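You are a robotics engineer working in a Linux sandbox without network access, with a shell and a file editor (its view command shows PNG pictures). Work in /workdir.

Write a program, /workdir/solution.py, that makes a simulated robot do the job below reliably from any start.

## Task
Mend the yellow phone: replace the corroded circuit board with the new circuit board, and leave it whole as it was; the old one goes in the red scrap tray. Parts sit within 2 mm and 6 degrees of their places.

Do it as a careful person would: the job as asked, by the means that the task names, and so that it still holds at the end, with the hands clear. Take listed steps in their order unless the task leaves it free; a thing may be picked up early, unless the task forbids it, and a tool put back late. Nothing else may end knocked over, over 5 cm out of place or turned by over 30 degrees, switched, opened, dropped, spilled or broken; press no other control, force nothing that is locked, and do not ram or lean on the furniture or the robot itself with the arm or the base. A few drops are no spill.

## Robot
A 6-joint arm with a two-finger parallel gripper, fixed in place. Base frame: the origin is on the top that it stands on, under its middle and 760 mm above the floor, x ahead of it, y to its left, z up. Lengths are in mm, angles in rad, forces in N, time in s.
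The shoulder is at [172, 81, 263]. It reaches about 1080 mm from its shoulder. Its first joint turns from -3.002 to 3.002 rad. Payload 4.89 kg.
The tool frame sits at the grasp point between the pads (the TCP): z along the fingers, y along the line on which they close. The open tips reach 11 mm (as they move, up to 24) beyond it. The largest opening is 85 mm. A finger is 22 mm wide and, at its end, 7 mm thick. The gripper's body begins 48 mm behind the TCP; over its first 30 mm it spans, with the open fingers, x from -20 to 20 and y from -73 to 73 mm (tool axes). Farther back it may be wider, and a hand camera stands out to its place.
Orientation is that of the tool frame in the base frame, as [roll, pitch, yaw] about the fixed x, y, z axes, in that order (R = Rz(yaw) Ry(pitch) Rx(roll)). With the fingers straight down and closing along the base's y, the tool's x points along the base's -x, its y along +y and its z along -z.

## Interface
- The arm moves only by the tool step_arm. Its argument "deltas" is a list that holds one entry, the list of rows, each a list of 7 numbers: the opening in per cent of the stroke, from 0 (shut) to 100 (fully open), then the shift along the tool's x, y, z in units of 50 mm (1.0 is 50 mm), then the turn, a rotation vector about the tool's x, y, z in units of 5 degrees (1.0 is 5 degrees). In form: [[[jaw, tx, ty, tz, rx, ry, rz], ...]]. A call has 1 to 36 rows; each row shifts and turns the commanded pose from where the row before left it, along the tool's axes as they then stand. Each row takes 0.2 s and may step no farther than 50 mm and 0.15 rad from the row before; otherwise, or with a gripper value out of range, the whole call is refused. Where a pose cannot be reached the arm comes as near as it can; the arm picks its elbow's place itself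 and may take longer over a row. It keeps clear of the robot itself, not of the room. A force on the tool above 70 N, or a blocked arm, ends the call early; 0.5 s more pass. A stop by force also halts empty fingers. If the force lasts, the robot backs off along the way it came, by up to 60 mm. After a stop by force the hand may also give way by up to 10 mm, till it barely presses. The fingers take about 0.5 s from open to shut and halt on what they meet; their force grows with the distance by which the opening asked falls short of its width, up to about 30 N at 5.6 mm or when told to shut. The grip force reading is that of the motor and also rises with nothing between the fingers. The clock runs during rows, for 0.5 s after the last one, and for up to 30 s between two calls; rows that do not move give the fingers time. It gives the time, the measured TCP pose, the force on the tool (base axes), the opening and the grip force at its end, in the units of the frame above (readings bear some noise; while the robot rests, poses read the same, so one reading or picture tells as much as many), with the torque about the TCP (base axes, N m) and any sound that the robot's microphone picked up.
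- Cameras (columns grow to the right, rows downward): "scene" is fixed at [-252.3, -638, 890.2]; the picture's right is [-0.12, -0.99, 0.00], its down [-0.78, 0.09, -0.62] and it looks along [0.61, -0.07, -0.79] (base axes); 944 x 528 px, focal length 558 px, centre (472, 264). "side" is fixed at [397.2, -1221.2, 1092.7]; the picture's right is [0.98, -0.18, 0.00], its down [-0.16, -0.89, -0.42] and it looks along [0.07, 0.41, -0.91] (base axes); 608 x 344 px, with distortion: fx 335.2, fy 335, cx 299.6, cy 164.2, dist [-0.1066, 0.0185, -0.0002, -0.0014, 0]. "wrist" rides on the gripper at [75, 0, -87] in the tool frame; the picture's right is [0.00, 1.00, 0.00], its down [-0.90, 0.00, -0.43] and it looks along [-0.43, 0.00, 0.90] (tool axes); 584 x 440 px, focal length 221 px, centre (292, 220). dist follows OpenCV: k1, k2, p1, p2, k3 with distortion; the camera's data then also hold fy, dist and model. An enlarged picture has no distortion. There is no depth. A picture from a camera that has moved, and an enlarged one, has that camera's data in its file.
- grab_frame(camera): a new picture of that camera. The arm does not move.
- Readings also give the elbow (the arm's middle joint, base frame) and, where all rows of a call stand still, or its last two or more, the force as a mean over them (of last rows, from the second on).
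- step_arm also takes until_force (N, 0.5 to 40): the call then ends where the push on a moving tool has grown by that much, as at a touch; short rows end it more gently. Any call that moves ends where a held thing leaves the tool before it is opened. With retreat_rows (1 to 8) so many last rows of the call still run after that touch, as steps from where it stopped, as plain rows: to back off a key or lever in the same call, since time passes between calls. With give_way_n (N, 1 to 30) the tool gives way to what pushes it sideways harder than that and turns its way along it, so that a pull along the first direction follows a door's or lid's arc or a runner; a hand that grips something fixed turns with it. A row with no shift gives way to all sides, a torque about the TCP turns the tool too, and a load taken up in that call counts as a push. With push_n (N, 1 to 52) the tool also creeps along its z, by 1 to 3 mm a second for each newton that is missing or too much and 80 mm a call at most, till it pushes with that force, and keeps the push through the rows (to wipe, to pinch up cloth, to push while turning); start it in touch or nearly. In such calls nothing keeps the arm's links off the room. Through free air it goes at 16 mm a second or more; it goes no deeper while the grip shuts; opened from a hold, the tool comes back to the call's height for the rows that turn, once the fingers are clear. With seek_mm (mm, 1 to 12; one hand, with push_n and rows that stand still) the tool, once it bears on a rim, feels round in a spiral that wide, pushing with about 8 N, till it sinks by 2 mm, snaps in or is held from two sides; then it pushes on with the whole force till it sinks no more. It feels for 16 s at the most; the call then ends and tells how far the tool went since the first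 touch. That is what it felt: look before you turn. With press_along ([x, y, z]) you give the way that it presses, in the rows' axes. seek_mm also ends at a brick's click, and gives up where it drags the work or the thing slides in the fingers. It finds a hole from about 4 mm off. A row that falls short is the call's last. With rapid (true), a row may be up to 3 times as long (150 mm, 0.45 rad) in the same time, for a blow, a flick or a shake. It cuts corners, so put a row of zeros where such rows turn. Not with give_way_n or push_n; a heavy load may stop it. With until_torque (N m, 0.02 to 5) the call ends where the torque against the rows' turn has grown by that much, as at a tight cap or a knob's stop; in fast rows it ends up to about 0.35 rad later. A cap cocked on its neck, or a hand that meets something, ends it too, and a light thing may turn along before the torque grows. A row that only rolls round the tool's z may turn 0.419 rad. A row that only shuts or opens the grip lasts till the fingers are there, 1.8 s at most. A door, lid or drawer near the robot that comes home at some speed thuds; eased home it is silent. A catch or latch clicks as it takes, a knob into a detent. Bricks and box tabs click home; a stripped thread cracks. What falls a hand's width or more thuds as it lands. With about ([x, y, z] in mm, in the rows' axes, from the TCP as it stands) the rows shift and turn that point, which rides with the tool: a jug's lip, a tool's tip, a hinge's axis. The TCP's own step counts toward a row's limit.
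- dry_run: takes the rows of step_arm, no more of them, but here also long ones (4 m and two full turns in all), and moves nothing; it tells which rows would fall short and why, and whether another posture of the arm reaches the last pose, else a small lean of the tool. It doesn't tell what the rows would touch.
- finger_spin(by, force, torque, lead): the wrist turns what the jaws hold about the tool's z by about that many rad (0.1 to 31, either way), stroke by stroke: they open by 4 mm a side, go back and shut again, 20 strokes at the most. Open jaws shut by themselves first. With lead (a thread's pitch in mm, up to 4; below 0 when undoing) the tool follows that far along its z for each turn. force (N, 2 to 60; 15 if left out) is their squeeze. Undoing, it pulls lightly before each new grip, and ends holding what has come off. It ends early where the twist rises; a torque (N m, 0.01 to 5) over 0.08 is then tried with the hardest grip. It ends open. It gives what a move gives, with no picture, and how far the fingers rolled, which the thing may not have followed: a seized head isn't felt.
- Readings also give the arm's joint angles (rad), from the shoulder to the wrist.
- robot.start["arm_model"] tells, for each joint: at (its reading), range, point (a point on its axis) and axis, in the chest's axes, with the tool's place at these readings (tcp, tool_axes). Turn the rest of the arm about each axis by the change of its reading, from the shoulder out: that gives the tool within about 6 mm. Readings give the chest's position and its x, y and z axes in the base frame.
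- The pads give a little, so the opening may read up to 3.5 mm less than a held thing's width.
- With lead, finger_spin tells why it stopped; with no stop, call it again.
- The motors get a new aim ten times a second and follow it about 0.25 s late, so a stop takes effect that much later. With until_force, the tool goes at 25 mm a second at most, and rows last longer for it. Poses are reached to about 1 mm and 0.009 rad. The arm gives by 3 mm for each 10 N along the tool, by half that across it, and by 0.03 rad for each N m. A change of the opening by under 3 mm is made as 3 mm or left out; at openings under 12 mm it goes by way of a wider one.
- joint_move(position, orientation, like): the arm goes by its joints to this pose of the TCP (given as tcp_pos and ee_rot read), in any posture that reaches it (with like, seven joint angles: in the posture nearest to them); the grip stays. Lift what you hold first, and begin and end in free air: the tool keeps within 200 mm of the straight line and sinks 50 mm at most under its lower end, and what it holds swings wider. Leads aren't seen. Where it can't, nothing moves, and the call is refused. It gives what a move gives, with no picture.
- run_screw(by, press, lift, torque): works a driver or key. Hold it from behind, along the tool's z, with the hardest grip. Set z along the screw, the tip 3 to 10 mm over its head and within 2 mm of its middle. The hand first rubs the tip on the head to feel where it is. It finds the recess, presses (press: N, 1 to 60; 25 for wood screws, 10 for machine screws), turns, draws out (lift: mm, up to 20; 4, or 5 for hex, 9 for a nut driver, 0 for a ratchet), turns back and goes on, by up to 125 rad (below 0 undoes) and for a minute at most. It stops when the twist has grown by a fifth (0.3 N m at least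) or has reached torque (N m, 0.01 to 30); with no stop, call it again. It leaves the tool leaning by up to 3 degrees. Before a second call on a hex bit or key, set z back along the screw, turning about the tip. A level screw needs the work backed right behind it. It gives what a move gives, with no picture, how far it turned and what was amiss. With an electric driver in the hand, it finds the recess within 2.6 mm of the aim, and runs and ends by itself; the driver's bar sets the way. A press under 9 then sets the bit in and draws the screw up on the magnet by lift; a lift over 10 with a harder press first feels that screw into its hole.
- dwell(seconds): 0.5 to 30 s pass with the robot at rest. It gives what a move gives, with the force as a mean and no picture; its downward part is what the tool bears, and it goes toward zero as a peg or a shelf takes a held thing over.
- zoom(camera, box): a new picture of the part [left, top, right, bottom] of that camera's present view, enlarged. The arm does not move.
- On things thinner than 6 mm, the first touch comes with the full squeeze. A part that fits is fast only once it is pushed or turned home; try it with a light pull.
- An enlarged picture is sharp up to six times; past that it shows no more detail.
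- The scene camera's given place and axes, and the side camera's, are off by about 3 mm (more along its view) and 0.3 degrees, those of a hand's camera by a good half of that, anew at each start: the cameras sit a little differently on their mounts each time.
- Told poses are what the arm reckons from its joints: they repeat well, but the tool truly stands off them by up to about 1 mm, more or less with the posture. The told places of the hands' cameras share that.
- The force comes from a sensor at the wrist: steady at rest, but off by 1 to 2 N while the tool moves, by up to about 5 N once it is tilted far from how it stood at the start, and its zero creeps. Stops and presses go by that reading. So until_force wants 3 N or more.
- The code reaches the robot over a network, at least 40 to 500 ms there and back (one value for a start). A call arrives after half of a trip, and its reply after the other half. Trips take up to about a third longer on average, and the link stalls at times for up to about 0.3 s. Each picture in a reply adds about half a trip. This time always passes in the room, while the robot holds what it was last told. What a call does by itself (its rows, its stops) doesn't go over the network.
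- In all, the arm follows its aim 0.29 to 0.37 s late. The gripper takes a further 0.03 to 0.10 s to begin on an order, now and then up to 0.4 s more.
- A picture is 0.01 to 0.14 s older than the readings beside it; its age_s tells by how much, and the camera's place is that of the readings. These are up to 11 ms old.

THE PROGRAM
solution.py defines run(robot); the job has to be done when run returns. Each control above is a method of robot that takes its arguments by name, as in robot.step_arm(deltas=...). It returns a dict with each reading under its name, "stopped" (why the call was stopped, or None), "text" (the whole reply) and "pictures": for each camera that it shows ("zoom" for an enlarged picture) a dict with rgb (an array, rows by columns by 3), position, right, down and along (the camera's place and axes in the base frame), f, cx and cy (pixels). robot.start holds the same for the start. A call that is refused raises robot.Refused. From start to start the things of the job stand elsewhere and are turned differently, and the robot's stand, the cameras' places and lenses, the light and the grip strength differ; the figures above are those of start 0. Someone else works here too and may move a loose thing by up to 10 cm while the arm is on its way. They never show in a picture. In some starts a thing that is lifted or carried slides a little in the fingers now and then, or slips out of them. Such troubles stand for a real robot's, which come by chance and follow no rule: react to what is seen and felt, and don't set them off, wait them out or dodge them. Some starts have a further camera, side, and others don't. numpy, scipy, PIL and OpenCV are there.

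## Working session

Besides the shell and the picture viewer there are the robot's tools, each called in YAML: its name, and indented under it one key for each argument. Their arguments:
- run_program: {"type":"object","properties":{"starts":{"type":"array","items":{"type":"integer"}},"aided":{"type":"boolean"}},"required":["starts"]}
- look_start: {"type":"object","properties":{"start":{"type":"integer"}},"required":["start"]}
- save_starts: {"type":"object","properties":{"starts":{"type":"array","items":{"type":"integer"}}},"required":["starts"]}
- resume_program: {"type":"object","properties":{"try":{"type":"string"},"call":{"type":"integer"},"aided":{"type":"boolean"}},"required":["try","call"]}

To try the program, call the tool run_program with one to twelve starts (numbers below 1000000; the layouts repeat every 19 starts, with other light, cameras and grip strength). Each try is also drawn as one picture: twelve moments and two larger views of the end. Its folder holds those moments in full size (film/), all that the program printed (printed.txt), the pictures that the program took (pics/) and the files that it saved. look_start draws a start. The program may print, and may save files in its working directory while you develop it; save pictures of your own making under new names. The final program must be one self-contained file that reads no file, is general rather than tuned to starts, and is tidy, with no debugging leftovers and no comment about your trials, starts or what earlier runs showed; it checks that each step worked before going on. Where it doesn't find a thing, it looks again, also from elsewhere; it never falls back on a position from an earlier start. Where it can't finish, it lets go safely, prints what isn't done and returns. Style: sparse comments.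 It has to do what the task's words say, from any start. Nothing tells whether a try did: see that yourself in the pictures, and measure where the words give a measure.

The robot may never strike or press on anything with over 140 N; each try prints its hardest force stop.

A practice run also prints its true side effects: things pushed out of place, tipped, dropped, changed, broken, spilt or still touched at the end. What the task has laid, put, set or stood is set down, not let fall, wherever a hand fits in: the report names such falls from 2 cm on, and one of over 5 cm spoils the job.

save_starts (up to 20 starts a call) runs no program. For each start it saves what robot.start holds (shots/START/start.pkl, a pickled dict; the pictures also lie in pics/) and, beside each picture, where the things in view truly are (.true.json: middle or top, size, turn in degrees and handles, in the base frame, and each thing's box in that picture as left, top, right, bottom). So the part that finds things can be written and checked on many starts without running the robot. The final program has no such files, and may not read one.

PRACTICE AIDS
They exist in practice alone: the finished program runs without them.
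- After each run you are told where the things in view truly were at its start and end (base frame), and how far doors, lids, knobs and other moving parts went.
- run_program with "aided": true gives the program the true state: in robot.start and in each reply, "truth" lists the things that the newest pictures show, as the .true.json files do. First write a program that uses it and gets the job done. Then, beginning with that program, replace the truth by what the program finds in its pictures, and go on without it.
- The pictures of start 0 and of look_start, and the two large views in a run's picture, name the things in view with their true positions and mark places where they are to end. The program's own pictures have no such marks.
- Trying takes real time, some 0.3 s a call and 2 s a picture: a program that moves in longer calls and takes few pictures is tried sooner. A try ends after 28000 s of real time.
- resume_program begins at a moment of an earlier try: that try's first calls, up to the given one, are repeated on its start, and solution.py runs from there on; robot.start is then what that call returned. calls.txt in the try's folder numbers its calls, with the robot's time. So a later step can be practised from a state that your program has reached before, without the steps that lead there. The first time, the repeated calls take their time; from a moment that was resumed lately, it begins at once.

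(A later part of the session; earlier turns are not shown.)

```bash
cd /workdir && cat src/00_head.py src/10_parts.py src/15_models.py
```

```text
"""Replaces the yellow phone's corroded circuit board.

Poses are 4x4 matrices in mm. A part's frame is that of the phone while the part
is in its place: x across the phone, y toward the loudspeaker, z up from the bench.
"""
from collections import namedtuple

import cv2
import numpy as np
from scipy import fft
from scipy.spatial.transform import Rotation


class Trouble(Exception):
    pass


def pose(at=(0, 0, 0), turn=(0, 0, 0)):
    T = np.eye(4)
    T[:3, :3] = turn if np.ndim(turn) == 2 else Rotation.from_rotvec(turn).as_matrix()
    T[:3, 3] = at
    return T


def flat(x, y, z=0.0, yaw=0.0):
    return pose((x, y, z), (0, 0, yaw))


def inv(T):
    return pose(-T[:3, :3].T @ T[:3, 3], T[:3, :3].T)


def place(T, points):
    return np.asarray(points, float) @ T[:3, :3].T + T[:3, 3]


def unit(vector):
    return vector / np.linalg.norm(vector)


def raised(T, dz):
    return flat(0, 0, dz) @ T


def rotvec(T):
    return Rotation.from_matrix(T[:3, :3]).as_rotvec()


def yaw_of(T):
    return np.arctan2(T[1, 0] - T[0, 1], T[0, 0] + T[1, 1])


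def tilt_of(T):
    return np.arccos(np.clip(T[2, 2], -1, 1))


def level(T):
    return flat(*T[:3, 3], yaw_of(T))


def turned(T, point, turn):
    """T turned about a point and by a rotation vector, both in its own axes."""
    return T @ pose(point, turn) @ pose(-np.asarray(point))


def wrap(angle):
    return (angle + np.pi) % (2 * np.pi) - np.pi


def corners(xs, ys, zs):
    return np.array([(x, y, z) for x in xs for y in ys for z in zs], float)


def lattice(box, step):
    """Points that fill a box."""
    return corners(*(np.linspace(a, b, int(np.ceil((b - a) / step)) + 1) for a, b in zip(box.min(0), box.max(0))))


def tip_reach(opening):
    """How far the fingertips stand beyond the TCP; they swing on an arc."""
    return np.sqrt(57.5 ** 2 - (opening / 2 - 5.5) ** 2) - 33.45


# ---------------------------------------------------------------- the parts

LIGHT, DARK = (1, 1, 1), (-1, -1, -1)
WARM, COOL = (1, 0.3, -1.3), (-1, -0.3, 1.3)
GOLD, INK, ANY = (1.2, 0.8, -0.6), (-1.3, -1, 0), (0, 0, 0)


def line(a, b):
    """Points along an edge and their normals, which point to the right of a -> b."""
    a, b = np.array(a, float), np.array(b, float)
    length = np.linalg.norm(b - a)
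    along = (b - a) / length
    if length < 2.2:
        return np.zeros((0, 4))
    s = np.linspace(0.8, length - 0.8, max(2, int(length / 1.3)))
    return np.c_[a + s[:, None] * along, np.tile((along[1], -along[0]), (len(s), 1))]


def arc(x, y, r, start=0.0, sweep=2 * np.pi):
    n = int(sweep * max(r, 2.6) / 1.1)
    a = start + (np.arange(n) + 0.5) / n * sweep
    return np.c_[x + r * np.cos(a), y + r * np.sin(a), np.cos(a), np.sin(a)]


def polygon(*points):
    return np.vstack([line(a, b) for a, b in zip(points, points[1:] + points[:1])])


def rect(x, y, hx, hy, r=0.0):
    a, b = hx - r, hy - r
    edges = [line((x + hx, y - b), (x + hx, y + b)), line((x + a, y + hy), (x - a, y + hy)),
             line((x - hx, y + b), (x - hx, y - b)), line((x - a, y - hy), (x + a, y - hy))]
    if r > 2:
        edges += [arc(x + i * a, y + j * b, r, k * np.pi / 2, np.pi / 2)
                  for k, (i, j) in enumerate(((1, 1), (-1, 1), (-1, -1), (1, -1)))]
    return np.vstack(edges)


def frame_outline(inner, ear, end):
    """Outline of a black frame: rounded at the phone's end, with two ears at the battery."""
    s = np.sign(end)
    body = rect(0, end - s * 50, 25.5, 50, 7)
    body = body[s * body[:, 1] > s * ear + 0.8]
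    return np.vstack([body, line((-s * 22, inner), (s * 22, inner))])


class Part:
    """Size, grips and visible edges of a thing.

    tips: height of the fingertips in the usual grip.
    sides: y range of the straight long sides. ends: y of the ends, if the jaws span them.
    marks: (edge points, height, colour of the inside against the outside) of flat prints.
    walls: the same with the wall's foot added, for outlines.
    solids: (half width, y range, top) of the boxes that it is made of, if more than one.
    """

    def __init__(self, name, middle, half, foot, top, tips=None, sides=None, ends=None, snaps=False, blue=False,
                 symmetry=1, certain=0.62, marks=(), walls=(), solids=()):
        self.name, self.half, self.foot, self.top, self.tips = name, half, foot, top, tips
        self.width, self.size = 2 * half[0], np.hypot(*half)
        self.sides, self.ends, self.snaps, self.blue, self.symmetry = sides, ends, snaps, blue, symmetry
        self.middle = np.array([0, middle, top], float)
        self.centre = np.array([0, middle, (foot + top) / 2])
        self.box = corners((-half[0], half[0]), (middle - half[1], middle + half[1]), (foot, top))
        self.solids = [corners((-x, x), ys, (foot, z)) for x, ys, z in solids] or [self.box]
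        self.body = lattice(self.box, min(4, self.size / 4))
        self.face = self.middle + corners(*(np.linspace(-0.8, 0.8, 7) * h for h in half), (0,))
        self.looks, self.certain = [(self, np.eye(4))], certain
        groups = [(e, z, tint, z) for e, z, tint in marks] + list(walls)
        table = np.vstack([np.c_[e, np.tile((z, low, *tint), (len(e), 1))] for e, z, tint, low in groups])
        self.points = table[:, [0, 1, 4]]
        self.normals = np.c_[table[:, 2:4], np.zeros(len(table))]
        self.lows = table[:, 5]
        self.tints = table[:, 6:] / np.maximum(np.linalg.norm(table[:, 6:], axis=1, keepdims=True), 1e-9)
        self.is_mark = self.lows == self.points[:, 2]

    def around(self, T, margin):
        return place(T, self.box + np.sign(self.box - self.middle) * (margin, margin, 0))

    def laid(self, T, height):
        """The pose nearest to T in which the part lies level at that height."""
        return flat(*place(T, self.centre)[:2], height - self.foot, yaw_of(T)) @ flat(0, -self.middle[1])

    def stances(self, heading, leaning):
        """(height of the top, tip) of ways to lie; things lean on edges that run along the phone or across it."""
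        if self.size < 15:
            return [(z + self.top - self.foot, (0, 0, 0)) for z in (10, 38)]
        tips = [(0, a, 0) for a in (0.35, 0.6, 0.85)] + [(0.35, 0, 0)]
        tips = [place(flat(0, 0, 0, -heading), tip) * s for tip in tips for s in (-1, 1)]
        return [(z + self.top - self.foot, (0, 0, 0)) for z in (8, 19, 31, 43)] + [(30, tip) for tip in tips] * leaning

    def alike(self, T):
        return [turned(T, self.centre, (0, 0, 2 * np.pi * k / self.symmetry)) for k in range(self.symmetry)]

    def apart(self, A, B):
        """Shift of the middle in A's axes, and the angle, from one pose to another."""
        step = inv(A) @ B
        return place(step, self.centre) - self.centre, np.linalg.norm(rotvec(step))


def circuit_board(name, blue):
    return Part(
        name, 0, (25.5, 59), 38.6, 40.2, tips=36.9, sides=(-52, 52), blue=blue,
        marks=[(rect(0, 9, 22, 28), 41.3, ANY), (rect(-16, -44.7, 5, 9.5), 41.5, ANY),
               (rect(0, -47.2, 4.6, 4.6), 40.4, GOLD), (rect(0, -47.2, 8.1, 8.1, 1), 41.3, DARK)]
        + [(rect(x, 54.1, 1.2, 3.05), 40.3, GOLD) for x in range(-8, 9, 4)]
        + [(arc(s * x, y, 1.95), 40.1, ANY) for x, y in PINS for s in (-1, 1)],
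        walls=[(rect(0, 0, 25.5, 59, 7), 40.2, ANY, 39.6)])


PINS = ((14, 50.15), (20, -27.2))
SHELL = Part(
    'shell', 0, (29, 62), 36, 50, tips=38, sides=(-53, 53), snaps=True,
    marks=[(rect(0, 5.85, 19.9, 30.9, 4), 50, INK), (rect(0, -47.2, 14.9, 7.95, 5), 50, INK),
           (arc(0, -47.2, 4.95), 50.4, LIGHT), (arc(0, -47.2, 3.75), 50.4, DARK),
           (arc(-10, -47.2, 2.15), 50.2, LIGHT)]
    + [(rect(x, 49.8, 0.6, 4), 50, INK) for x in range(-9, 10, 3)],
    walls=[(rect(0, 0, 29, 62, 9), 49.7, WARM, 35.8)])
BATTERY = Part(
    'battery', 9, (22.5, 29), 41.3, 47.3, tips=42.4, sides=(-20, 38), ends=(-20, 38),
    marks=[(rect(0, -17, 21.5, 2.35), 47.3, WARM), (polygon((-4.3, -6.45), (0, -12.05), (4.3, -6.45)), 47.3, DARK)],
    walls=[(rect(0, 9, 22.5, 29, 1.5), 47, LIGHT, 41.9)])
SPEAKER = Part(
    'loudspeaker', 46, (25.5, 13), 40.2, 47.6, tips=42, sides=(33, 52), ends=(39, 59), snaps=True,
    marks=[(rect(0, 49.3, 9.05, 6.3), 47.65, LIGHT), (rect(0, 49.3, 6.05, 3.8), 47.7, DARK)]
    + [(arc(x, 50.1, 2.07), 47.45, ANY) for x in (-14, 14)],
    walls=[(frame_outline(39, 33, 59), 47.3, ANY, 40.4)])
COVER = Part(
    'camera cover', -37, (25.5, 22), 40.2, 47.6, tips=42, sides=(-52, -15), ends=(-59, -21.1), snaps=True,
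    marks=[(rect(0, -27.15, 10.07, 3.05, 1), 47.6, LIGHT), (rect(0, -32.6, 21, 0.4), 47.65, LIGHT),
           (rect(-15.3, -48.85, 3.6, 0.66), 47.65, LIGHT), (rect(-16.8, -52.95, 5.1, 0.76), 47.65, LIGHT),
           (arc(0, -47.3, 5.03), 47.3, ANY)]
    + [(rect(x, -44.3, 0.36, 11), 47.7, LIGHT) for x in (-8.63, 8.63)],
    walls=[(frame_outline(-21.1, -15, -59), 47.4, ANY, 40.4)])
BLOCK = Part(
    'camera block', -47.2, (6, 6), 40.3, 45.2, tips=41.6, sides=(-53.2, -41.2), ends=(-53.2, -41.2), symmetry=4,
    marks=[(arc(0, -47.2, 2.86), 47.05, LIGHT), (arc(0, -47.2, 1.94), 47.1, DARK)],
    walls=[(rect(0, -47.2, 5.85, 5.85, 0.5), 45.1, ANY, 40.4), (arc(0, -47.2, 3.95), 46.5, DARK, 45.2)])
BLOCK.looks += [
    (Part('block on its side', 0, (2.45, 6), 0, 12, certain=0.78,
          marks=[(rect(0, 0, 2.4, 5.9), 11.9, ANY)] + [(line((4.25, -3.3), (4.25, 3.3)), 6, DARK)] * 2),
     pose((0, 0, 6), (0, np.pi / 2, 0)) @ pose(-BLOCK.centre)),
    (Part('block on its lens', 0, (6, 6), 0, 6.8, symmetry=4, certain=0.85, marks=[(rect(0, 0, 5.9, 5.9), 6.7, ANY)]),
     pose((0, 0, 4.35), (0, np.pi, 0)) @ pose(-BLOCK.centre))]
OLD_BOARD = circuit_board('corroded board', blue=False)
NEW_BOARD = circuit_board('new board', blue=True)
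BOARDS = (OLD_BOARD, NEW_BOARD)
CHASSIS = Part(
    'phone', 0, (29, 62), 8, 38.5, symmetry=2, marks=[(rect(0, 0, 16.85, 55.85), 38.5, ANY)],
    solids=[(42.5, (-85, 85), 20), (23, (-70.5, 70.5), 36.4), (7, (70, 94), 36), (29, (-62, 62), 36), (17, (-56, 56), 38.5)])
CHASSIS.solids += [corners((s * x - 1.5, s * x + 1.5), (y - 1.5, y + 1.5), (36, 44.9)) for x, y in PINS for s in (-1, 1)]
TRAY = Part(
    'scrap tray', 0, (42.5, 77.5), 8, 30, symmetry=2, certain=0.45, walls=[(rect(0, 0, 42.5, 77.5, 8), 29.5, WARM, 9)],
    solids=[(42.5, (-77.5, 77.5), 12), (42.5, (-77.5, -75), 30), (42.5, (75, 77.5), 30)])
TRAY.solids += [corners((s * 40, s * 42.5), (-77.5, 77.5), (8, 30)) for s in (-1, 1)]
RISERS = [corners((-13, 13), (y - 3, y + 3), (30, 38.6)) for y in (-20, 20)]
```

```bash
cd /workdir && cat src/20_vision.py src/25_colour.py
```

```text
# ---------------------------------------------------------------- seeing

SEEN = 0.62
LYING = (3, 3, 0.4, 0.005, 0.005, 0.1)
FREE = (3, 3, 3, 0.06, 0.06, 0.1)
LOOSE = (3, 3, 6, 0.2, 0.2, 0.1)


class View:
    """One picture. `mount` is the shared correction of its camera's told place."""

    def __init__(self, picture, mount=None, blockers=()):
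        self.rgb = np.asarray(picture['rgb'])[..., :3].astype(np.float32)
        axes = np.column_stack([picture['right'], picture['down'], picture['along']])
        self.told = pose(picture['position'], Rotation.from_matrix(axes).as_matrix())
        self.focal = np.array([picture['f'], picture.get('fy', picture['f'])])
        self.centre = np.array([picture['cx'], picture['cy']]) - 0.5
        self.dist = picture.get('dist')
        self.mount = np.zeros(6) if mount is None else mount
        self.clear = np.ones(self.rgb.shape[:2], np.uint8)
        for solid in blockers:
            hull = cv2.convexHull(np.clip(self.project(solid), -2e4, 2e4).round().astype(np.int32))
            cv2.fillConvexPoly(self.clear, hull, 0)

    def camera(self, mount=None):
        mount = self.mount if mount is None else mount
        return self.told @ pose(mount[:3], mount[3:])

    def eye(self):
        return self.camera()[:3, 3]

    def project(self, points, mount=None):
        q = place(inv(self.camera(mount)), points)
        xy = q[..., :2] / np.maximum(q[..., 2:], 1.0)
        if self.dist is not None:
            r2 = np.minimum((xy ** 2).sum(-1, keepdims=True), 2.0)
            xy = xy * (1 + self.dist[0] * r2 + self.dist[1] * r2 ** 2)
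        return xy * self.focal + self.centre

    def sample(self, uv, image=None):
        uv = np.clip(uv, -1e4, 1e4).astype(np.float32)
        image = self.rgb if image is None else image
        return cv2.remap(image, uv[..., 0], uv[..., 1], cv2.INTER_LINEAR, borderMode=cv2.BORDER_REPLICATE)

    def shows(self, uv):
        col, row = np.round(np.clip(uv, -9, 1e4)).astype(int).transpose(-1, *range(uv.ndim - 1))
        h, w = self.clear.shape
        inside = (col > 0) & (col < w - 1) & (row > 0) & (row < h - 1)
        return inside & (self.clear[np.clip(row, 0, h - 1), np.clip(col, 0, w - 1)] > 0)

    def scale(self, point):
        """Pixels per mm at a point."""
        return self.focal[0] / max(place(inv(self.camera()), point)[2], 1.0)

    def rectify(self, plane, half, cell):
        """The picture on the xy plane of a pose (rows along y), and where it is visible."""
        xs, ys = (np.arange(-int(h / cell), int(h / cell) + 1) * cell for h in half)
        x, y = np.meshgrid(xs, ys)
        uv = self.project(place(plane, np.stack([x, y, 0 * x], -1)))
        blur = 0.4 * cell * self.scale(plane[:3, 3])
        image = cv2.GaussianBlur(self.rgb, (0, 0), blur) if blur > 0.5 else self.rgb
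        return self.sample(uv, image), self.shows(uv), xs, ys


class Edges:
    """The edges that a view shows within `span` mm of where a posed part has its own."""

    def __init__(self, view, part, T, span):
        self.view = view
        points = part.points.copy()
        facing = ((place(inv(T), view.eye()) - points) * part.normals).sum(1) > 0
        points[facing, 2] = part.lows[facing]
        uv = view.project(place(T, points))
        along = view.project(place(T, points + np.cross((0, 0, 1), part.normals) * 0.1)) - uv
        out = view.project(place(T, points + part.normals * 0.1)) - uv
        along /= np.linalg.norm(along, axis=1, keepdims=True) + 1e-12
        normal = along[:, ::-1] * (1, -1)
        normal *= np.sign((normal * out).sum(1, keepdims=True))
        density = np.maximum((normal * out).sum(1) * 10, 0.05)
        margin = (0.8 * density + 1)[:, None] * normal
        keep = view.shows(uv + margin) & view.shows(uv - margin)
        self.index = np.flatnonzero(keep)
        self.points, self.normal, self.density = points[keep], normal[keep], density[keep]
        self.polar = part.tints[keep].sum(1).clip(-1, 1)
        self.is_mark = part.is_mark[keep]
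        self.target = uv[keep]
        self.found = np.zeros(len(self.index), bool)
        self.offset = np.zeros(len(self.index))
        if len(self.index):
            self.locate(along[keep], part.tints[keep], span)
        self.sigma = np.hypot(np.where(self.is_mark, 0.1, 0.35), 0.3 / self.density)

    def locate(self, along, tints, span):
        scale = np.median(self.density)
        reach = np.maximum(span * self.density, 1.5)[:, None]
        s = np.arange(-np.ceil(reach.max()) - 2, np.ceil(reach.max()) + 2.1, 0.5)
        image = cv2.GaussianBlur(self.view.rgb, (0, 0), max(0.6, 0.11 * scale))
        ray = self.target[:, None] + s[None, :, None] * self.normal[:, None]
        profile = sum(self.view.sample(ray + k * scale * along[:, None], image) for k in (-0.35, 0, 0.35)) / 3
        change = (profile[:, 2:] - profile[:, :-2]) * max(1.0, 0.2 * scale)
        s = s[1:-1]
        response = np.where(tints.any(1)[:, None], -(change * tints[:, None]).sum(2), np.linalg.norm(change, axis=2))
        peak = np.zeros(response.shape, bool)
        peak[:, 1:-1] = (response[:, 1:-1] >= response[:, :-2]) & (response[:, 1:-1] > response[:, 2:])
        worth = np.sqrt(response.clip(0)) * (1 - 0.5 * (s / reach) ** 2) * (peak & (np.abs(s) <= reach))
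        rows, k = np.arange(len(worth)), worth.argmax(1).clip(1, len(s) - 2)
        a, b, c = (response[rows, k + i] for i in (-1, 0, 1))
        shift = s[k] + 0.25 * (a - c) / np.minimum(a - 2 * b + c, -1e-6)
        self.found = (worth[rows, k] > 0) & (b > 3.5)
        shift = np.where(self.found, shift, 0)
        self.offset = shift / self.density
        self.target = self.target + shift[:, None] * self.normal

    def misfit(self, T, bloom, mount=None):
        """Distances in mm; light areas look `bloom` pixels wider than they are."""
        uv = self.view.project(place(T, self.points), mount)
        return (((uv - self.target) * self.normal).sum(1) + bloom * self.polar) / self.density * self.found


def solve(misfit, x, spread, sigma, width):
    """Robust Gauss-Newton; x is drawn toward zero with the given spread."""
    for _ in range(4):
        r = misfit(x)
        J = np.column_stack([(misfit(x + d) - r) / 1e-3 for d in np.diag(spread) * 1e-3])
        w = 0.4 / sigma ** 2 / (1 + (r / np.maximum(width, 1.5 * sigma)) ** 2) ** 2
        x = x - spread * np.linalg.solve(J.T @ (J * w[:, None]) + np.eye(len(x)), J.T @ (w * r) + x / spread)
    return x


def nudged(part, T, x):
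    return turned(T @ pose(x[:3]), part.middle, x[3:6])


def agreement(part, views, T):
    """Share of the part's visible edges that the views show in their places."""
    edges = [Edges(view, part, T, 0.9) for view in views]
    weight = np.concatenate([np.where(e.is_mark, 1.0, 0.4) for e in edges])
    good = np.concatenate([e.found & (np.abs(e.offset) < 2.2 * e.sigma + 0.1) for e in edges])
    whole = np.where(part.is_mark, 1.0, 0.4).sum()
    share = (weight * good).sum() / max(weight.sum(), 0.5 * whole)
    red, _, blue = views[0].sample(views[0].project(place(T, part.face))[None])[0].T + 12
    return share if part.blue else share * min(1, 1.25 - np.mean(blue > 1.5 * red))


def fit(part, views, T, spread, spans=(2.0, 1.2, 0.7, 0.5)):
    """Refines a part's pose; returns it and its agreement."""
    spread = np.r_[spread, 0.4]
    x = np.zeros(7)
    for span in spans:
        edges = [Edges(view, part, nudged(part, T, x), span) for view in views]
        x = solve(lambda x: np.concatenate([e.misfit(nudged(part, T, x), x[6]) for e in edges]),
                  x, spread, np.concatenate([e.sigma for e in edges]), 0.5 * span - 0.1)
    T = nudged(part, T, x)
    return T, agreement(part, views, T)


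def reconcile(part, sightings, T):
    """The camera mount and part pose that explain several (view, apparent pose) pairs; T's height is known."""
    def misfit(x):
        errors = [inv(nudged(part, T, x)) @ view.camera(x[6:]) @ inv(view.camera()) @ seen for view, seen in sightings]
        return np.concatenate([np.r_[place(E, part.middle) - part.middle, 70 * rotvec(E)] for E in errors])

    spread = np.array([5, 5, 0.03, 0.002, 0.002, 0.05, 3, 3, 3, 0.003, 0.003, 0.003])
    x = solve(misfit, np.zeros(12), spread, 0.08, 50)
    return x[6:], nudged(part, T, x)


def candidates(part, view, T, radius, swing, tip=(0, 0, 0), count=4):
    """(score, pose) of edge matches within `radius` mm and `swing` rad of T, in its plane or tipped out of it."""
    plane = T @ pose(part.middle)
    cell = max(0.8 / view.scale(plane[:3, 3]), min(part.size / 45, 0.8), 0.3)
    image, seen, xs, ys = view.rectify(plane, (radius + part.size + 3,) * 2, cell)
    gx, gy = (cv2.Sobel(image, cv2.CV_32F, *d) / 8 for d in ((1, 0), (0, 1)))
    soft = lambda a: cv2.GaussianBlur(a.sum(2), (0, 0), 0.9)
    field = (soft(gx * gx - gy * gy) + 2j * soft(gx * gy)) / (soft(gx * gx + gy * gy) + 30)
    field = field * cv2.erode(seen.astype(np.uint8), np.ones((5, 5), np.uint8))
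    shape = [fft.next_fast_len(n) for n in field.shape]
    spectrum = fft.fft2(field.astype(np.complex64), shape)
    eye = place(inv(plane), view.eye())
    cast = lambda points: (eye + (points - eye) * eye[2] / (eye[2] - points[:, 2:])) @ (1, 1j, 0) / cell
    stance = lambda yaw: pose(turn=tip) @ flat(0, 0, 0, yaw) @ pose(-part.middle)
    ahead = part.points + 0.1 * np.cross((0, 0, 1), part.normals)
    weight = np.where(part.is_mark, 1.0, 0.6)
    step = min(2 * cell / part.size, 0.12)
    swing = min(swing, np.pi / part.symmetry)
    best, best_yaw = np.full(field.shape, -np.inf), np.zeros(field.shape)
    for yaw in np.linspace(-swing, swing, 2 * int(np.ceil(swing / step)) + 1):
        at = cast(place(stance(yaw), part.points))
        along = np.angle(cast(place(stance(yaw), ahead)) - at)
        stamp = np.zeros(shape, np.complex64)
        np.add.at(stamp, (np.round(at.imag).astype(int) % shape[0], np.round(at.real).astype(int) % shape[1]),
                  -weight * np.exp(2j * along) / weight.sum())
        score = fft.ifft2(spectrum * fft.fft2(stamp).conj()).real[:len(ys), :len(xs)]
        best_yaw[score > best] = yaw
        best = np.maximum(best, score)
    best[(np.abs(ys)[:, None] > radius) | (np.abs(xs) > radius)] = -np.inf
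    matches = []
    while len(matches) < count and best.max() > 0.12:
        row, col = np.unravel_index(best.argmax(), best.shape)
        matches.append((best[row, col], plane @ flat(xs[col], ys[row]) @ stance(best_yaw[row, col])))
        best[np.hypot(ys[:, None] - ys[row], xs - xs[col]) < 3] = -np.inf
    return matches


def search(part, view, guesses, radius, swing, spread):
    """The best pose of a part near any of the guesses, and its agreement."""
    results = [(None, 0.0)]
    for guess in guesses:
        for _, T in candidates(part, view, guess, radius, swing):
            results.append(fit(part, [view], T, spread))
            if results[-1][1] > 0.85:
                return results[-1]
    return max(results, key=lambda result: result[1])


def scan(part, view, centre, radius, swing, stances):
    """(agreement, pose) of the likeliest matches over several (height of the top, tip) stances."""
    matches = [match for z, tip in stances
               for match in candidates(part, view, centre @ flat(0, 0, z) @ pose(-part.middle), radius, swing, tip)]
    matches.sort(key=lambda match: -match[0])
    spans = np.clip(part.size / 10, 1.2, 3.5), 2.0 if part.size > 15 else 1.0, 1.2, 0.7, 0.5
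    return [fit(part, [view], T, LOOSE, spans)[::-1] for _, T in matches[:6]]


def crossing(rays):
    """The point nearest to some (eye, point) rays."""
    across = [np.eye(3) - np.outer(*[unit(point - eye)] * 2) for eye, point in rays]
    return np.linalg.solve(sum(across), sum(A @ eye for A, (eye, _) in zip(across, rays)))


def hues(rgb):
    """Masks of yellow, blue and red pixels."""
    r, g, b = np.moveaxis(rgb + 6, -1, 0)
    return ((r > 1.5 * b) & (g > 1.3 * b) & (g > 0.58 * r) & (r > 0.92 * g) & (r > 70),
            (b > 1.22 * r) & (b > 1.03 * g) & (g > 0.95 * r),
            (r > 1.5 * g) & (r > 1.45 * b))


def yellow_spots(view):
    """Places of phone-sized yellow things that lie among blue, each with a score, best first."""
    cell = 3.0
    image, seen, xs, ys = view.rectify(flat(0, 0, SHELL.top - 4), (1150, 1150), cell)
    yellow, blue, _ = (mask & seen for mask in hues(image))
    count, labels, stats, middles = cv2.connectedComponentsWithStats(
        cv2.morphologyEx(yellow.astype(np.uint8), cv2.MORPH_CLOSE, np.ones((3, 3), np.uint8)))
    spots = []
    for k in range(1, count):
        if not 900 < stats[k, cv2.CC_STAT_AREA] * cell ** 2 < 14000:
            continue
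        rows, cols = np.nonzero(labels == k)
        (x, y), sides, _ = cv2.minAreaRect(np.c_[xs[cols], ys[rows]].astype(np.float32))
        distance = np.hypot(xs - x, ys[:, None] - y)
        ring = seen & (distance > 60) & (distance < 120)
        likeness = np.exp(-np.sum((np.log((np.sort(sides) + 1) / (64, 126)) / 0.45) ** 2))
        spots.append(((blue[ring].sum() / max(ring.sum(), 1) + 0.05) * likeness, np.array([x, y, 0.0])))
    return sorted(spots, key=lambda spot: -spot[0])
```

```bash
cd /workdir && cat src/30_arm.py src/35_bench.py
```

```text
# ---------------------------------------------------------------- moving

STROKE = 85.0
ROLL_LIMIT = 2.95
DOWN = np.array([0, 0, -1.0])


def lean_of(hand):
    return np.arccos(np.clip(-hand[2, 2], -1, 1))


def plumb(hand):
    axis = np.cross(hand[:3, 2], DOWN) / np.sinc(lean_of(hand) / np.pi)
    return pose(hand[:3, 3], pose(turn=axis)[:3, :3] @ hand[:3, :3])


class Arm:
    def __init__(self, robot):
        self.robot = robot
        self.mount = np.zeros(6)
        self.read(robot.start)
        self.aim = self.tool.copy()
        self.lens_places = [inv(self.tool) @ View(robot.start['pictures']['wrist']).told]
        self.opening = min(self.width, STROKE)
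        self.heard = ''
        self.lost = False

    def read(self, reply):
        self.tool = pose(reply['tcp_pos'], Rotation.from_euler('xyz', reply['ee_rot']).as_matrix())
        self.force = np.array(reply.get('mean force', reply['wrist_force']), float)
        self.width = reply['width']
        self.roll = reply['joint angles'][-1]

    def send(self, rows, **options):
        """Runs rows of (shift in mm, turn in rad); returns why they were cut short, if they were."""
        rows = [[100 * self.opening / STROKE, *map(float, np.r_[shift / 50, turn / np.radians(5)])] for shift, turn in rows]
        for first in range(0, len(rows), 36):
            reply = self.robot.step_arm(deltas=[rows[first:first + 36]], **options)
            self.read(reply)
            self.heard += str(reply.get('heard', ''))
            trace(reply, options); self.text = reply['text']  #dev
            if reply['stopped']:
                self.lost |= 'left the tool' in reply['stopped']
                self.aim = self.tool.copy()
                return reply['stopped']
        return None

    def move(self, *targets, step=40.0, free=False, **options):
        """Straight lines through the targets; `free` says that nothing is touched at the end."""
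        rows = []
        for target in targets:
            shift, turn = (inv(self.aim) @ target)[:3, 3], self.turn_to(target)
            n = max(1, int(np.ceil(max(np.linalg.norm(shift) / step, np.linalg.norm(turn) / 0.14))))
            rows += [(Rotation.from_rotvec(-turn * i / n).apply(shift) / n, turn / n) for i in range(n)]
            self.aim = target.copy()
        stopped = self.send(rows + [(np.zeros(3), np.zeros(3))] * free, **options)
        if free and not stopped:
            drift = inv(self.aim) @ self.tool
            short = np.linalg.norm(drift[:3, 3]) > 5 or np.linalg.norm(rotvec(drift)) > 0.04
            if short: say('SHORT', drift[:3, 3], rotvec(drift), self.text, loud=True)  #dev
            self.aim = self.tool.copy() if short else self.aim @ pose(0.25 * drift[:3, 3], 0.15 * rotvec(drift))
        return stopped

    def turn_to(self, target):
        return rotvec(inv(self.aim) @ target)

    def roll_at(self, target):
        """The last joint's angle at an upright tool pose, unwrapped."""
        bearing = lambda T: np.arctan2(T[1, 3], T[0, 3] - 60) - np.arcsin(min(1, 140 / np.hypot(T[1, 3], T[0, 3] - 60)))
        heading = lambda T: np.arctan2(T[1, 0], T[0, 0])
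        return self.roll + wrap(bearing(target) - bearing(self.tool)) - wrap(heading(target) - heading(self.tool))

    def travel(self, target, height):
        """Up to `height` if need be, across with the hand upright, and down onto the target."""
        start, end = (raised(T, max(0, height - T[2, 3])) for T in (self.aim, target))
        way = [start] * bool(self.aim[2, 3] < height - 1) + [plumb(start)] * bool(lean_of(start) > 0.1)
        turn = wrap(self.roll_at(target)) - self.roll
        way += [plumb(start) @ flat(0, 0, 0, turn / 2)] * bool(abs(turn) > 2.4)
        way += [plumb(end)] * bool(lean_of(end) > 0.1) + [end] + [target] * bool(target[2, 3] < height)
        return self.move(*way, free=True)

    def hold(self, rows=2):
        return self.send([(np.zeros(3), np.zeros(3))] * rows)

    def grip(self, opening):
        self.opening = float(np.clip(opening, 0, STROKE))
        return self.hold(3)

    def touch(self, target, force=4.0, step=1.0):
        """Moves straight toward the target and tells whether something stopped the tool."""
        start = self.aim[:3, 3].copy()
        way = target[:3, 3] - start
        stopped = self.move(target, step=step, until_force=force)
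        if stopped and "row's line" in stopped:
            self.aim = pose(start + way * (way @ (self.tool[:3, 3] - start)) / (way @ way), target[:3, :3])
        return bool(stopped)

    def lift(self, height, **options):
        return self.move(raised(self.aim, height), **options)

    def blockers(self):
        half, tip = self.width / 2, tip_reach(self.width)
        solids = [corners((-45, 38), (-75, 75), (-62, -58))]
        for s in (-1, 1):
            pad = corners((-11.5, 11.5), (s * (half - 0.2), s * (half + 13)), (tip - 38, tip + 0.5))
            link = np.vstack([corners((-14, 14), (s * (half + 3), s * (half + 19)), (tip - 32,)),
                              corners((-20, 20), (s * (half + 1), s * (half + 34)), (tip - 52,)),
                              corners((-20, 20), (s * (0.6 * half + 2), s * (half + 34)), (-62,))])
            solids += [pad, link]
        return [place(self.tool, solid) for solid in solids]

    def lens(self):
        mean = np.mean(self.lens_places, axis=0)
        return pose(mean[:3, 3], Rotation.from_matrix(mean[:3, :3]).as_matrix())

    def look(self, points=None, hidden=()):
        """A hand camera picture, enlarged onto the points if there are any."""
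        if points is None:
            picture = self.robot.grab_frame(camera='wrist')['pictures']['wrist']
        else:
            lens = self.robot.start['pictures']['wrist']
            size = np.array(lens['rgb'].shape[1::-1])
            q = place(inv(self.tool @ self.lens()), points)
            uv = np.clip(lens['f'] * q[:, :2] / np.maximum(q[:, 2:], 5) + (lens['cx'], lens['cy']), 0, size)
            half = np.maximum(np.ptp(uv, axis=0), size / 6) / 2
            middle = np.clip((uv.min(0) + uv.max(0)) / 2, half, size - half)
            box = [int(v) for v in np.r_[middle - half, middle + half]]
            picture = self.robot.zoom(camera='wrist', box=box)['pictures']['zoom']
        view = View(picture, self.mount, self.blockers() + list(hidden))
        self.lens_places.append(inv(self.tool) @ view.told)
        view.tool = view.told @ inv(self.lens())
        return view


# ---------------------------------------------------------------- planning

MAT, TRAY_FLOOR, RISER_TOP = 8.0, 12.0, 15.0
MAT_SIZE = (500, 230)
UPRIGHT = np.array([[0, 1, 0], [1, 0, 0], [0, 0, -1.0]])
MAX_LEAN = 0.7

Grasp = namedtuple('Grasp', 'hand width opening usual')


def hand_points(opening):
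    """Points on the underside of the fingers, the gripper's body and its camera."""
    half, tip = opening / 2, tip_reach(opening)
    fingers = [corners(np.linspace(-x, x, 3 if back else 7), s * (half + np.linspace(0, y, 3)), (tip - back,))
               for back, x, y in ((0, 11.5, 8.5), (8, 12, 11.5), (16, 12, 14), (32, 15, 20), (52, 21, 35)) for s in (-1, 1)]
    body = [corners(xs, np.linspace(-y, y, 7), (z,)) for xs, y, z in (((-45, 38), 75, -55), ((60, 100), 45, -70))]
    return np.vstack(fingers + body)


def top_of(box, T, x, y):
    """Height of a posed box over the points (x, y), zero beside it."""
    start, up = place(inv(T), np.stack([x, y, 0 * x], -1)), T[2, :3] + 1e-9
    a, b = (box.min(0) - start) / up, (box.max(0) - start) / up
    low, high = np.minimum(a, b).max(-1), np.maximum(a, b).min(-1)
    return np.where(low < high, high, 0)


class Bench:
    """Where everything is. Maps have cells of 1 mm in the frame in which the phone was first found."""
    HALF = (400, 250)

    def __init__(self, phone, parts):
        self.frame = phone
        self.where = {thing: phone for thing in [CHASSIS] + parts}
        self.stand = None
        self.x, self.y = np.meshgrid(*(np.arange(-h, h + 1.0) for h in self.HALF))
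        self.blue = np.zeros(self.x.shape, bool)
        self.mat = np.ones(self.x.shape, bool)

    def add_view(self, view):
        image, seen, _, _ = view.rectify(raised(self.frame, MAT), self.HALF, 1.0)
        self.blue |= cv2.morphologyEx((hues(image)[1] & seen).astype(np.uint8), cv2.MORPH_CLOSE, np.ones((7, 7), np.uint8)) > 0
        within, around = (cv2.boxFilter(self.blue.astype(np.float32), -1, (MAT_SIZE[0] + k, MAT_SIZE[1] + k), normalize=False,
                                        borderType=cv2.BORDER_CONSTANT) for k in (1, 13))
        best = (2 * within - around).argmax()
        self.mat = (np.abs(self.x - self.x.flat[best]) <= MAT_SIZE[0] / 2) & (np.abs(self.y - self.y.flat[best]) <= MAT_SIZE[1] / 2)

    def settled(self, part, T):
        """What seems to lie flat on the mat does so exactly."""
        on_mat = part.laid(T, self.frame[2, 3] + MAT)
        return on_mat if np.abs(place(T, part.box) - place(on_mat, part.box)).max() < 1.4 else T

    def solids(self, without=None):
        fixed = [] if self.stand is None else [(self.stand, box) for box in RISERS]
        return fixed + [(T, box) for thing, T in self.where.items() if thing is not without for box in thing.solids]

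    def highest(self, without):
        return max(place(T, box)[:, 2].max() for T, box in self.solids(without))

    def cells(self, points):
        cells = np.round(place(inv(self.frame), points)[..., :2] + self.HALF).astype(int)
        return cells[..., 1].clip(0, 2 * self.HALF[1]), cells[..., 0].clip(0, 2 * self.HALF[0])

    def relief(self, solids):
        heights = MAT * self.mat
        for T, box in solids:
            rows, cols = self.cells(place(T, box))
            window = np.s_[rows.min():rows.max() + 1, cols.min():cols.max() + 1]
            heights[window] = np.maximum(heights[window], top_of(box, inv(self.frame) @ T, self.x[window], self.y[window]))
        return heights

    def gauge(self, without):
        """A function that tells how high the lowest of some points stands over what lies beneath."""
        heights = self.relief(self.solids(without)) + self.frame[2, 3]
        return lambda points: (points[..., 2] - heights[self.cells(points)]).min(-1)

    def free_spot(self, part, taken):
        """A place on the mat near the part's seat with room all round, also for the fingers."""
        solids = self.solids(part) + [(T, part.box) for T in taken]
        free = self.blue & (self.relief(solids) == MAT)
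        room = cv2.distanceTransform(free.astype(np.uint8), cv2.DIST_L2, 5)
        least = lambda hx, hy: cv2.erode(room, np.ones((2 * int(hy) + 1, 2 * int(hx) + 1), np.uint8), borderValue=0)
        room = np.minimum(least(part.half[0] + 14, 12) + 6, least(*part.half))
        best = (np.hypot(self.x, 0.7 * (self.y - part.middle[1])) + 0.3 * (28 - room).clip(0) ** 2).argmin()
        say('spot', part.name, self.x.flat[best], self.y.flat[best], room.flat[best])  #dev
        return self.frame @ flat(self.x.flat[best], self.y.flat[best] - part.middle[1], MAT - part.foot)


def jaw_frames(part, T):
    """Hand poses with the jaws on two opposite walls: (pose, width, points of a wall, cost)."""
    pairs = [(0, part.width, part.middle[1], corners((0,), part.sides, (part.foot, part.top)), 0)]
    if part.ends:
        middle, half = np.mean(part.ends), min(part.half[0], 18.5)
        pairs.append((1, np.ptp(part.ends), middle, corners((-half, half), (middle,), (part.foot, part.top)), 2))
    for axis, width, middle, wall, cost in pairs:
        across = T[:3, axis]
        if abs(across[2]) > 0.8:
            continue
        down = unit(DOWN + across[2] * across)
        square = np.arctan2(np.cross(down, -T[:3, 2]) @ across, down @ -T[:3, 2])
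        for pitch in {np.clip(square, -limit, limit) for limit in (MAX_LEAN, MAX_LEAN / 2, 0.06)}:
            along = Rotation.from_rotvec(pitch * across).apply(down)
            for y in (across, -across):
                hand = pose(place(T, (0, middle, part.tips)), np.column_stack([np.cross(y, along), y, along]))
                yield hand @ pose((0, 0, -tip_reach(width))), width, wall, cost + 5 * abs(square - pitch) + abs(pitch)


def best_grasp(part, T, gauge, dislike, least_bite=12.0):
    """The best grip that leaves room for the fingers, or None. `dislike` rates a hand pose."""
    best, best_cost = None, 50
    for hand, width, wall, base_cost in jaw_frames(part, T):
        length, height = np.ptp(wall, axis=0)[:2].max(), part.top - part.foot
        slack = max(length / 2 - 8, 5)
        shifts = corners(np.linspace(-slack, slack, 13), (0,), np.arange(-6, 6.1, 0.5))
        spots = place(inv(hand) @ T, lattice(wall, min(0.8, height / 4))) - (0, 0, tip_reach(width))
        covered = (np.abs(spots[:, 0] - shifts[:, :1]) < 11) & (spots[:, 2] < shifts[:, 2:] - 2.1)
        bite = covered.mean(1) * length * height
        shifts, bite = shifts[bite >= least_bite], bite[bite >= least_bite]
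        if not len(shifts):
            continue
        usual = (np.abs(shifts).max(1) < 0.1) & (base_cost < 0.9)
        costs = base_cost + dislike(hand) + np.where(usual, 0, 1 + 40 / bite + np.abs(shifts) @ (0.1, 0, 0.3))
        for margin, penalty in ((9, 0), (6.5, 0.8), (4, 2.5)):
            spread = hand_points(width + margin)
            points = np.vstack([hand_points(width), spread, spread - (0, 0, 12)])
            total = np.where(gauge(place(hand, points + shifts[:, None])) > 0.4, costs + penalty, np.inf)
            k = total.argmin()
            if total[k] < best_cost:
                best, best_cost = Grasp(hand @ pose(shifts[k]), width, width + margin, usual[k]), total[k]
    return best


def best_push(part, T, gauge, dislike):
    """The shortest straight push after which the part can be gripped: (hand pose, opening, shift), or None."""
    best, shortest = None, 240
    resting = min(gauge(place(T, part.body)), 0)
    for opening, aside in ((14, 0), (0, 0), (0, 5), (0, -5), (0, 10), (0, -10)):
        fingers = hand_points(opening)
        for axis, sign in ((1, -1), (1, 1), (0, -1), (0, 1)):
            way = unit(sign * T[:3, axis] * (1, 1, 0) + 1e-9)
            edge = place(T, part.middle - sign * part.half[axis] * np.eye(3)[axis] + aside * np.eye(3)[1 - axis])
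            tcp = edge - 15 * way + (0, 0, tip_reach(opening) - 7)
            hand = min((pose(tcp, np.column_stack([x, np.cross(DOWN, x), DOWN])) for x in (way, -way)), key=dislike)
            rise = 0.0
            for distance in range(0, shortest, 4):
                shift = distance * way
                rise = max(rise, -gauge(place(hand, fingers) + shift))
                if rise > 6 or gauge(place(T, part.body) + shift) < resting - 1.5:
                    break
                if distance % 8 == 4 and best_grasp(part, pose(shift) @ T, gauge, dislike, least_bite=24):
                    best, shortest = (raised(hand, rise), opening, shift), distance
                    break
        if best:
            return best


def landing(part, T, hold, width, gauge, dislike):
    """A hand pose that sets the held part down at T, or turned round on that spot; None if none has room."""
    options = []
    for yaw in (0, np.pi) + (np.pi / 2, -np.pi / 2) * (part.symmetry == 4):
        square = turned(T, part.centre, (0, 0, yaw)) @ inv(hold)
        lean = np.arctan2(-square[2, 0], -square[2, 2])
        for limit in (MAX_LEAN, 0.5, 0.3):
            tip = lean - np.clip(lean, -limit, limit)
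            hand = turned(square, place(hold, part.centre), (0, tip, 0))
            hand = raised(hand, T[2, 3] + part.foot - place(hand @ hold, part.box)[:, 2].min())
            fall = max(0, -gauge(place(hand, hand_points(width))))
            if fall < 12:
                options.append((dislike(hand) + fall + 15 * min(tip ** 2, abs(tip)) + 0.3 * abs(yaw), raised(hand, fall)))
    cost, hand = min(options, key=lambda option: option[0], default=(np.inf, None))
    return hand if cost < 80 else None
```

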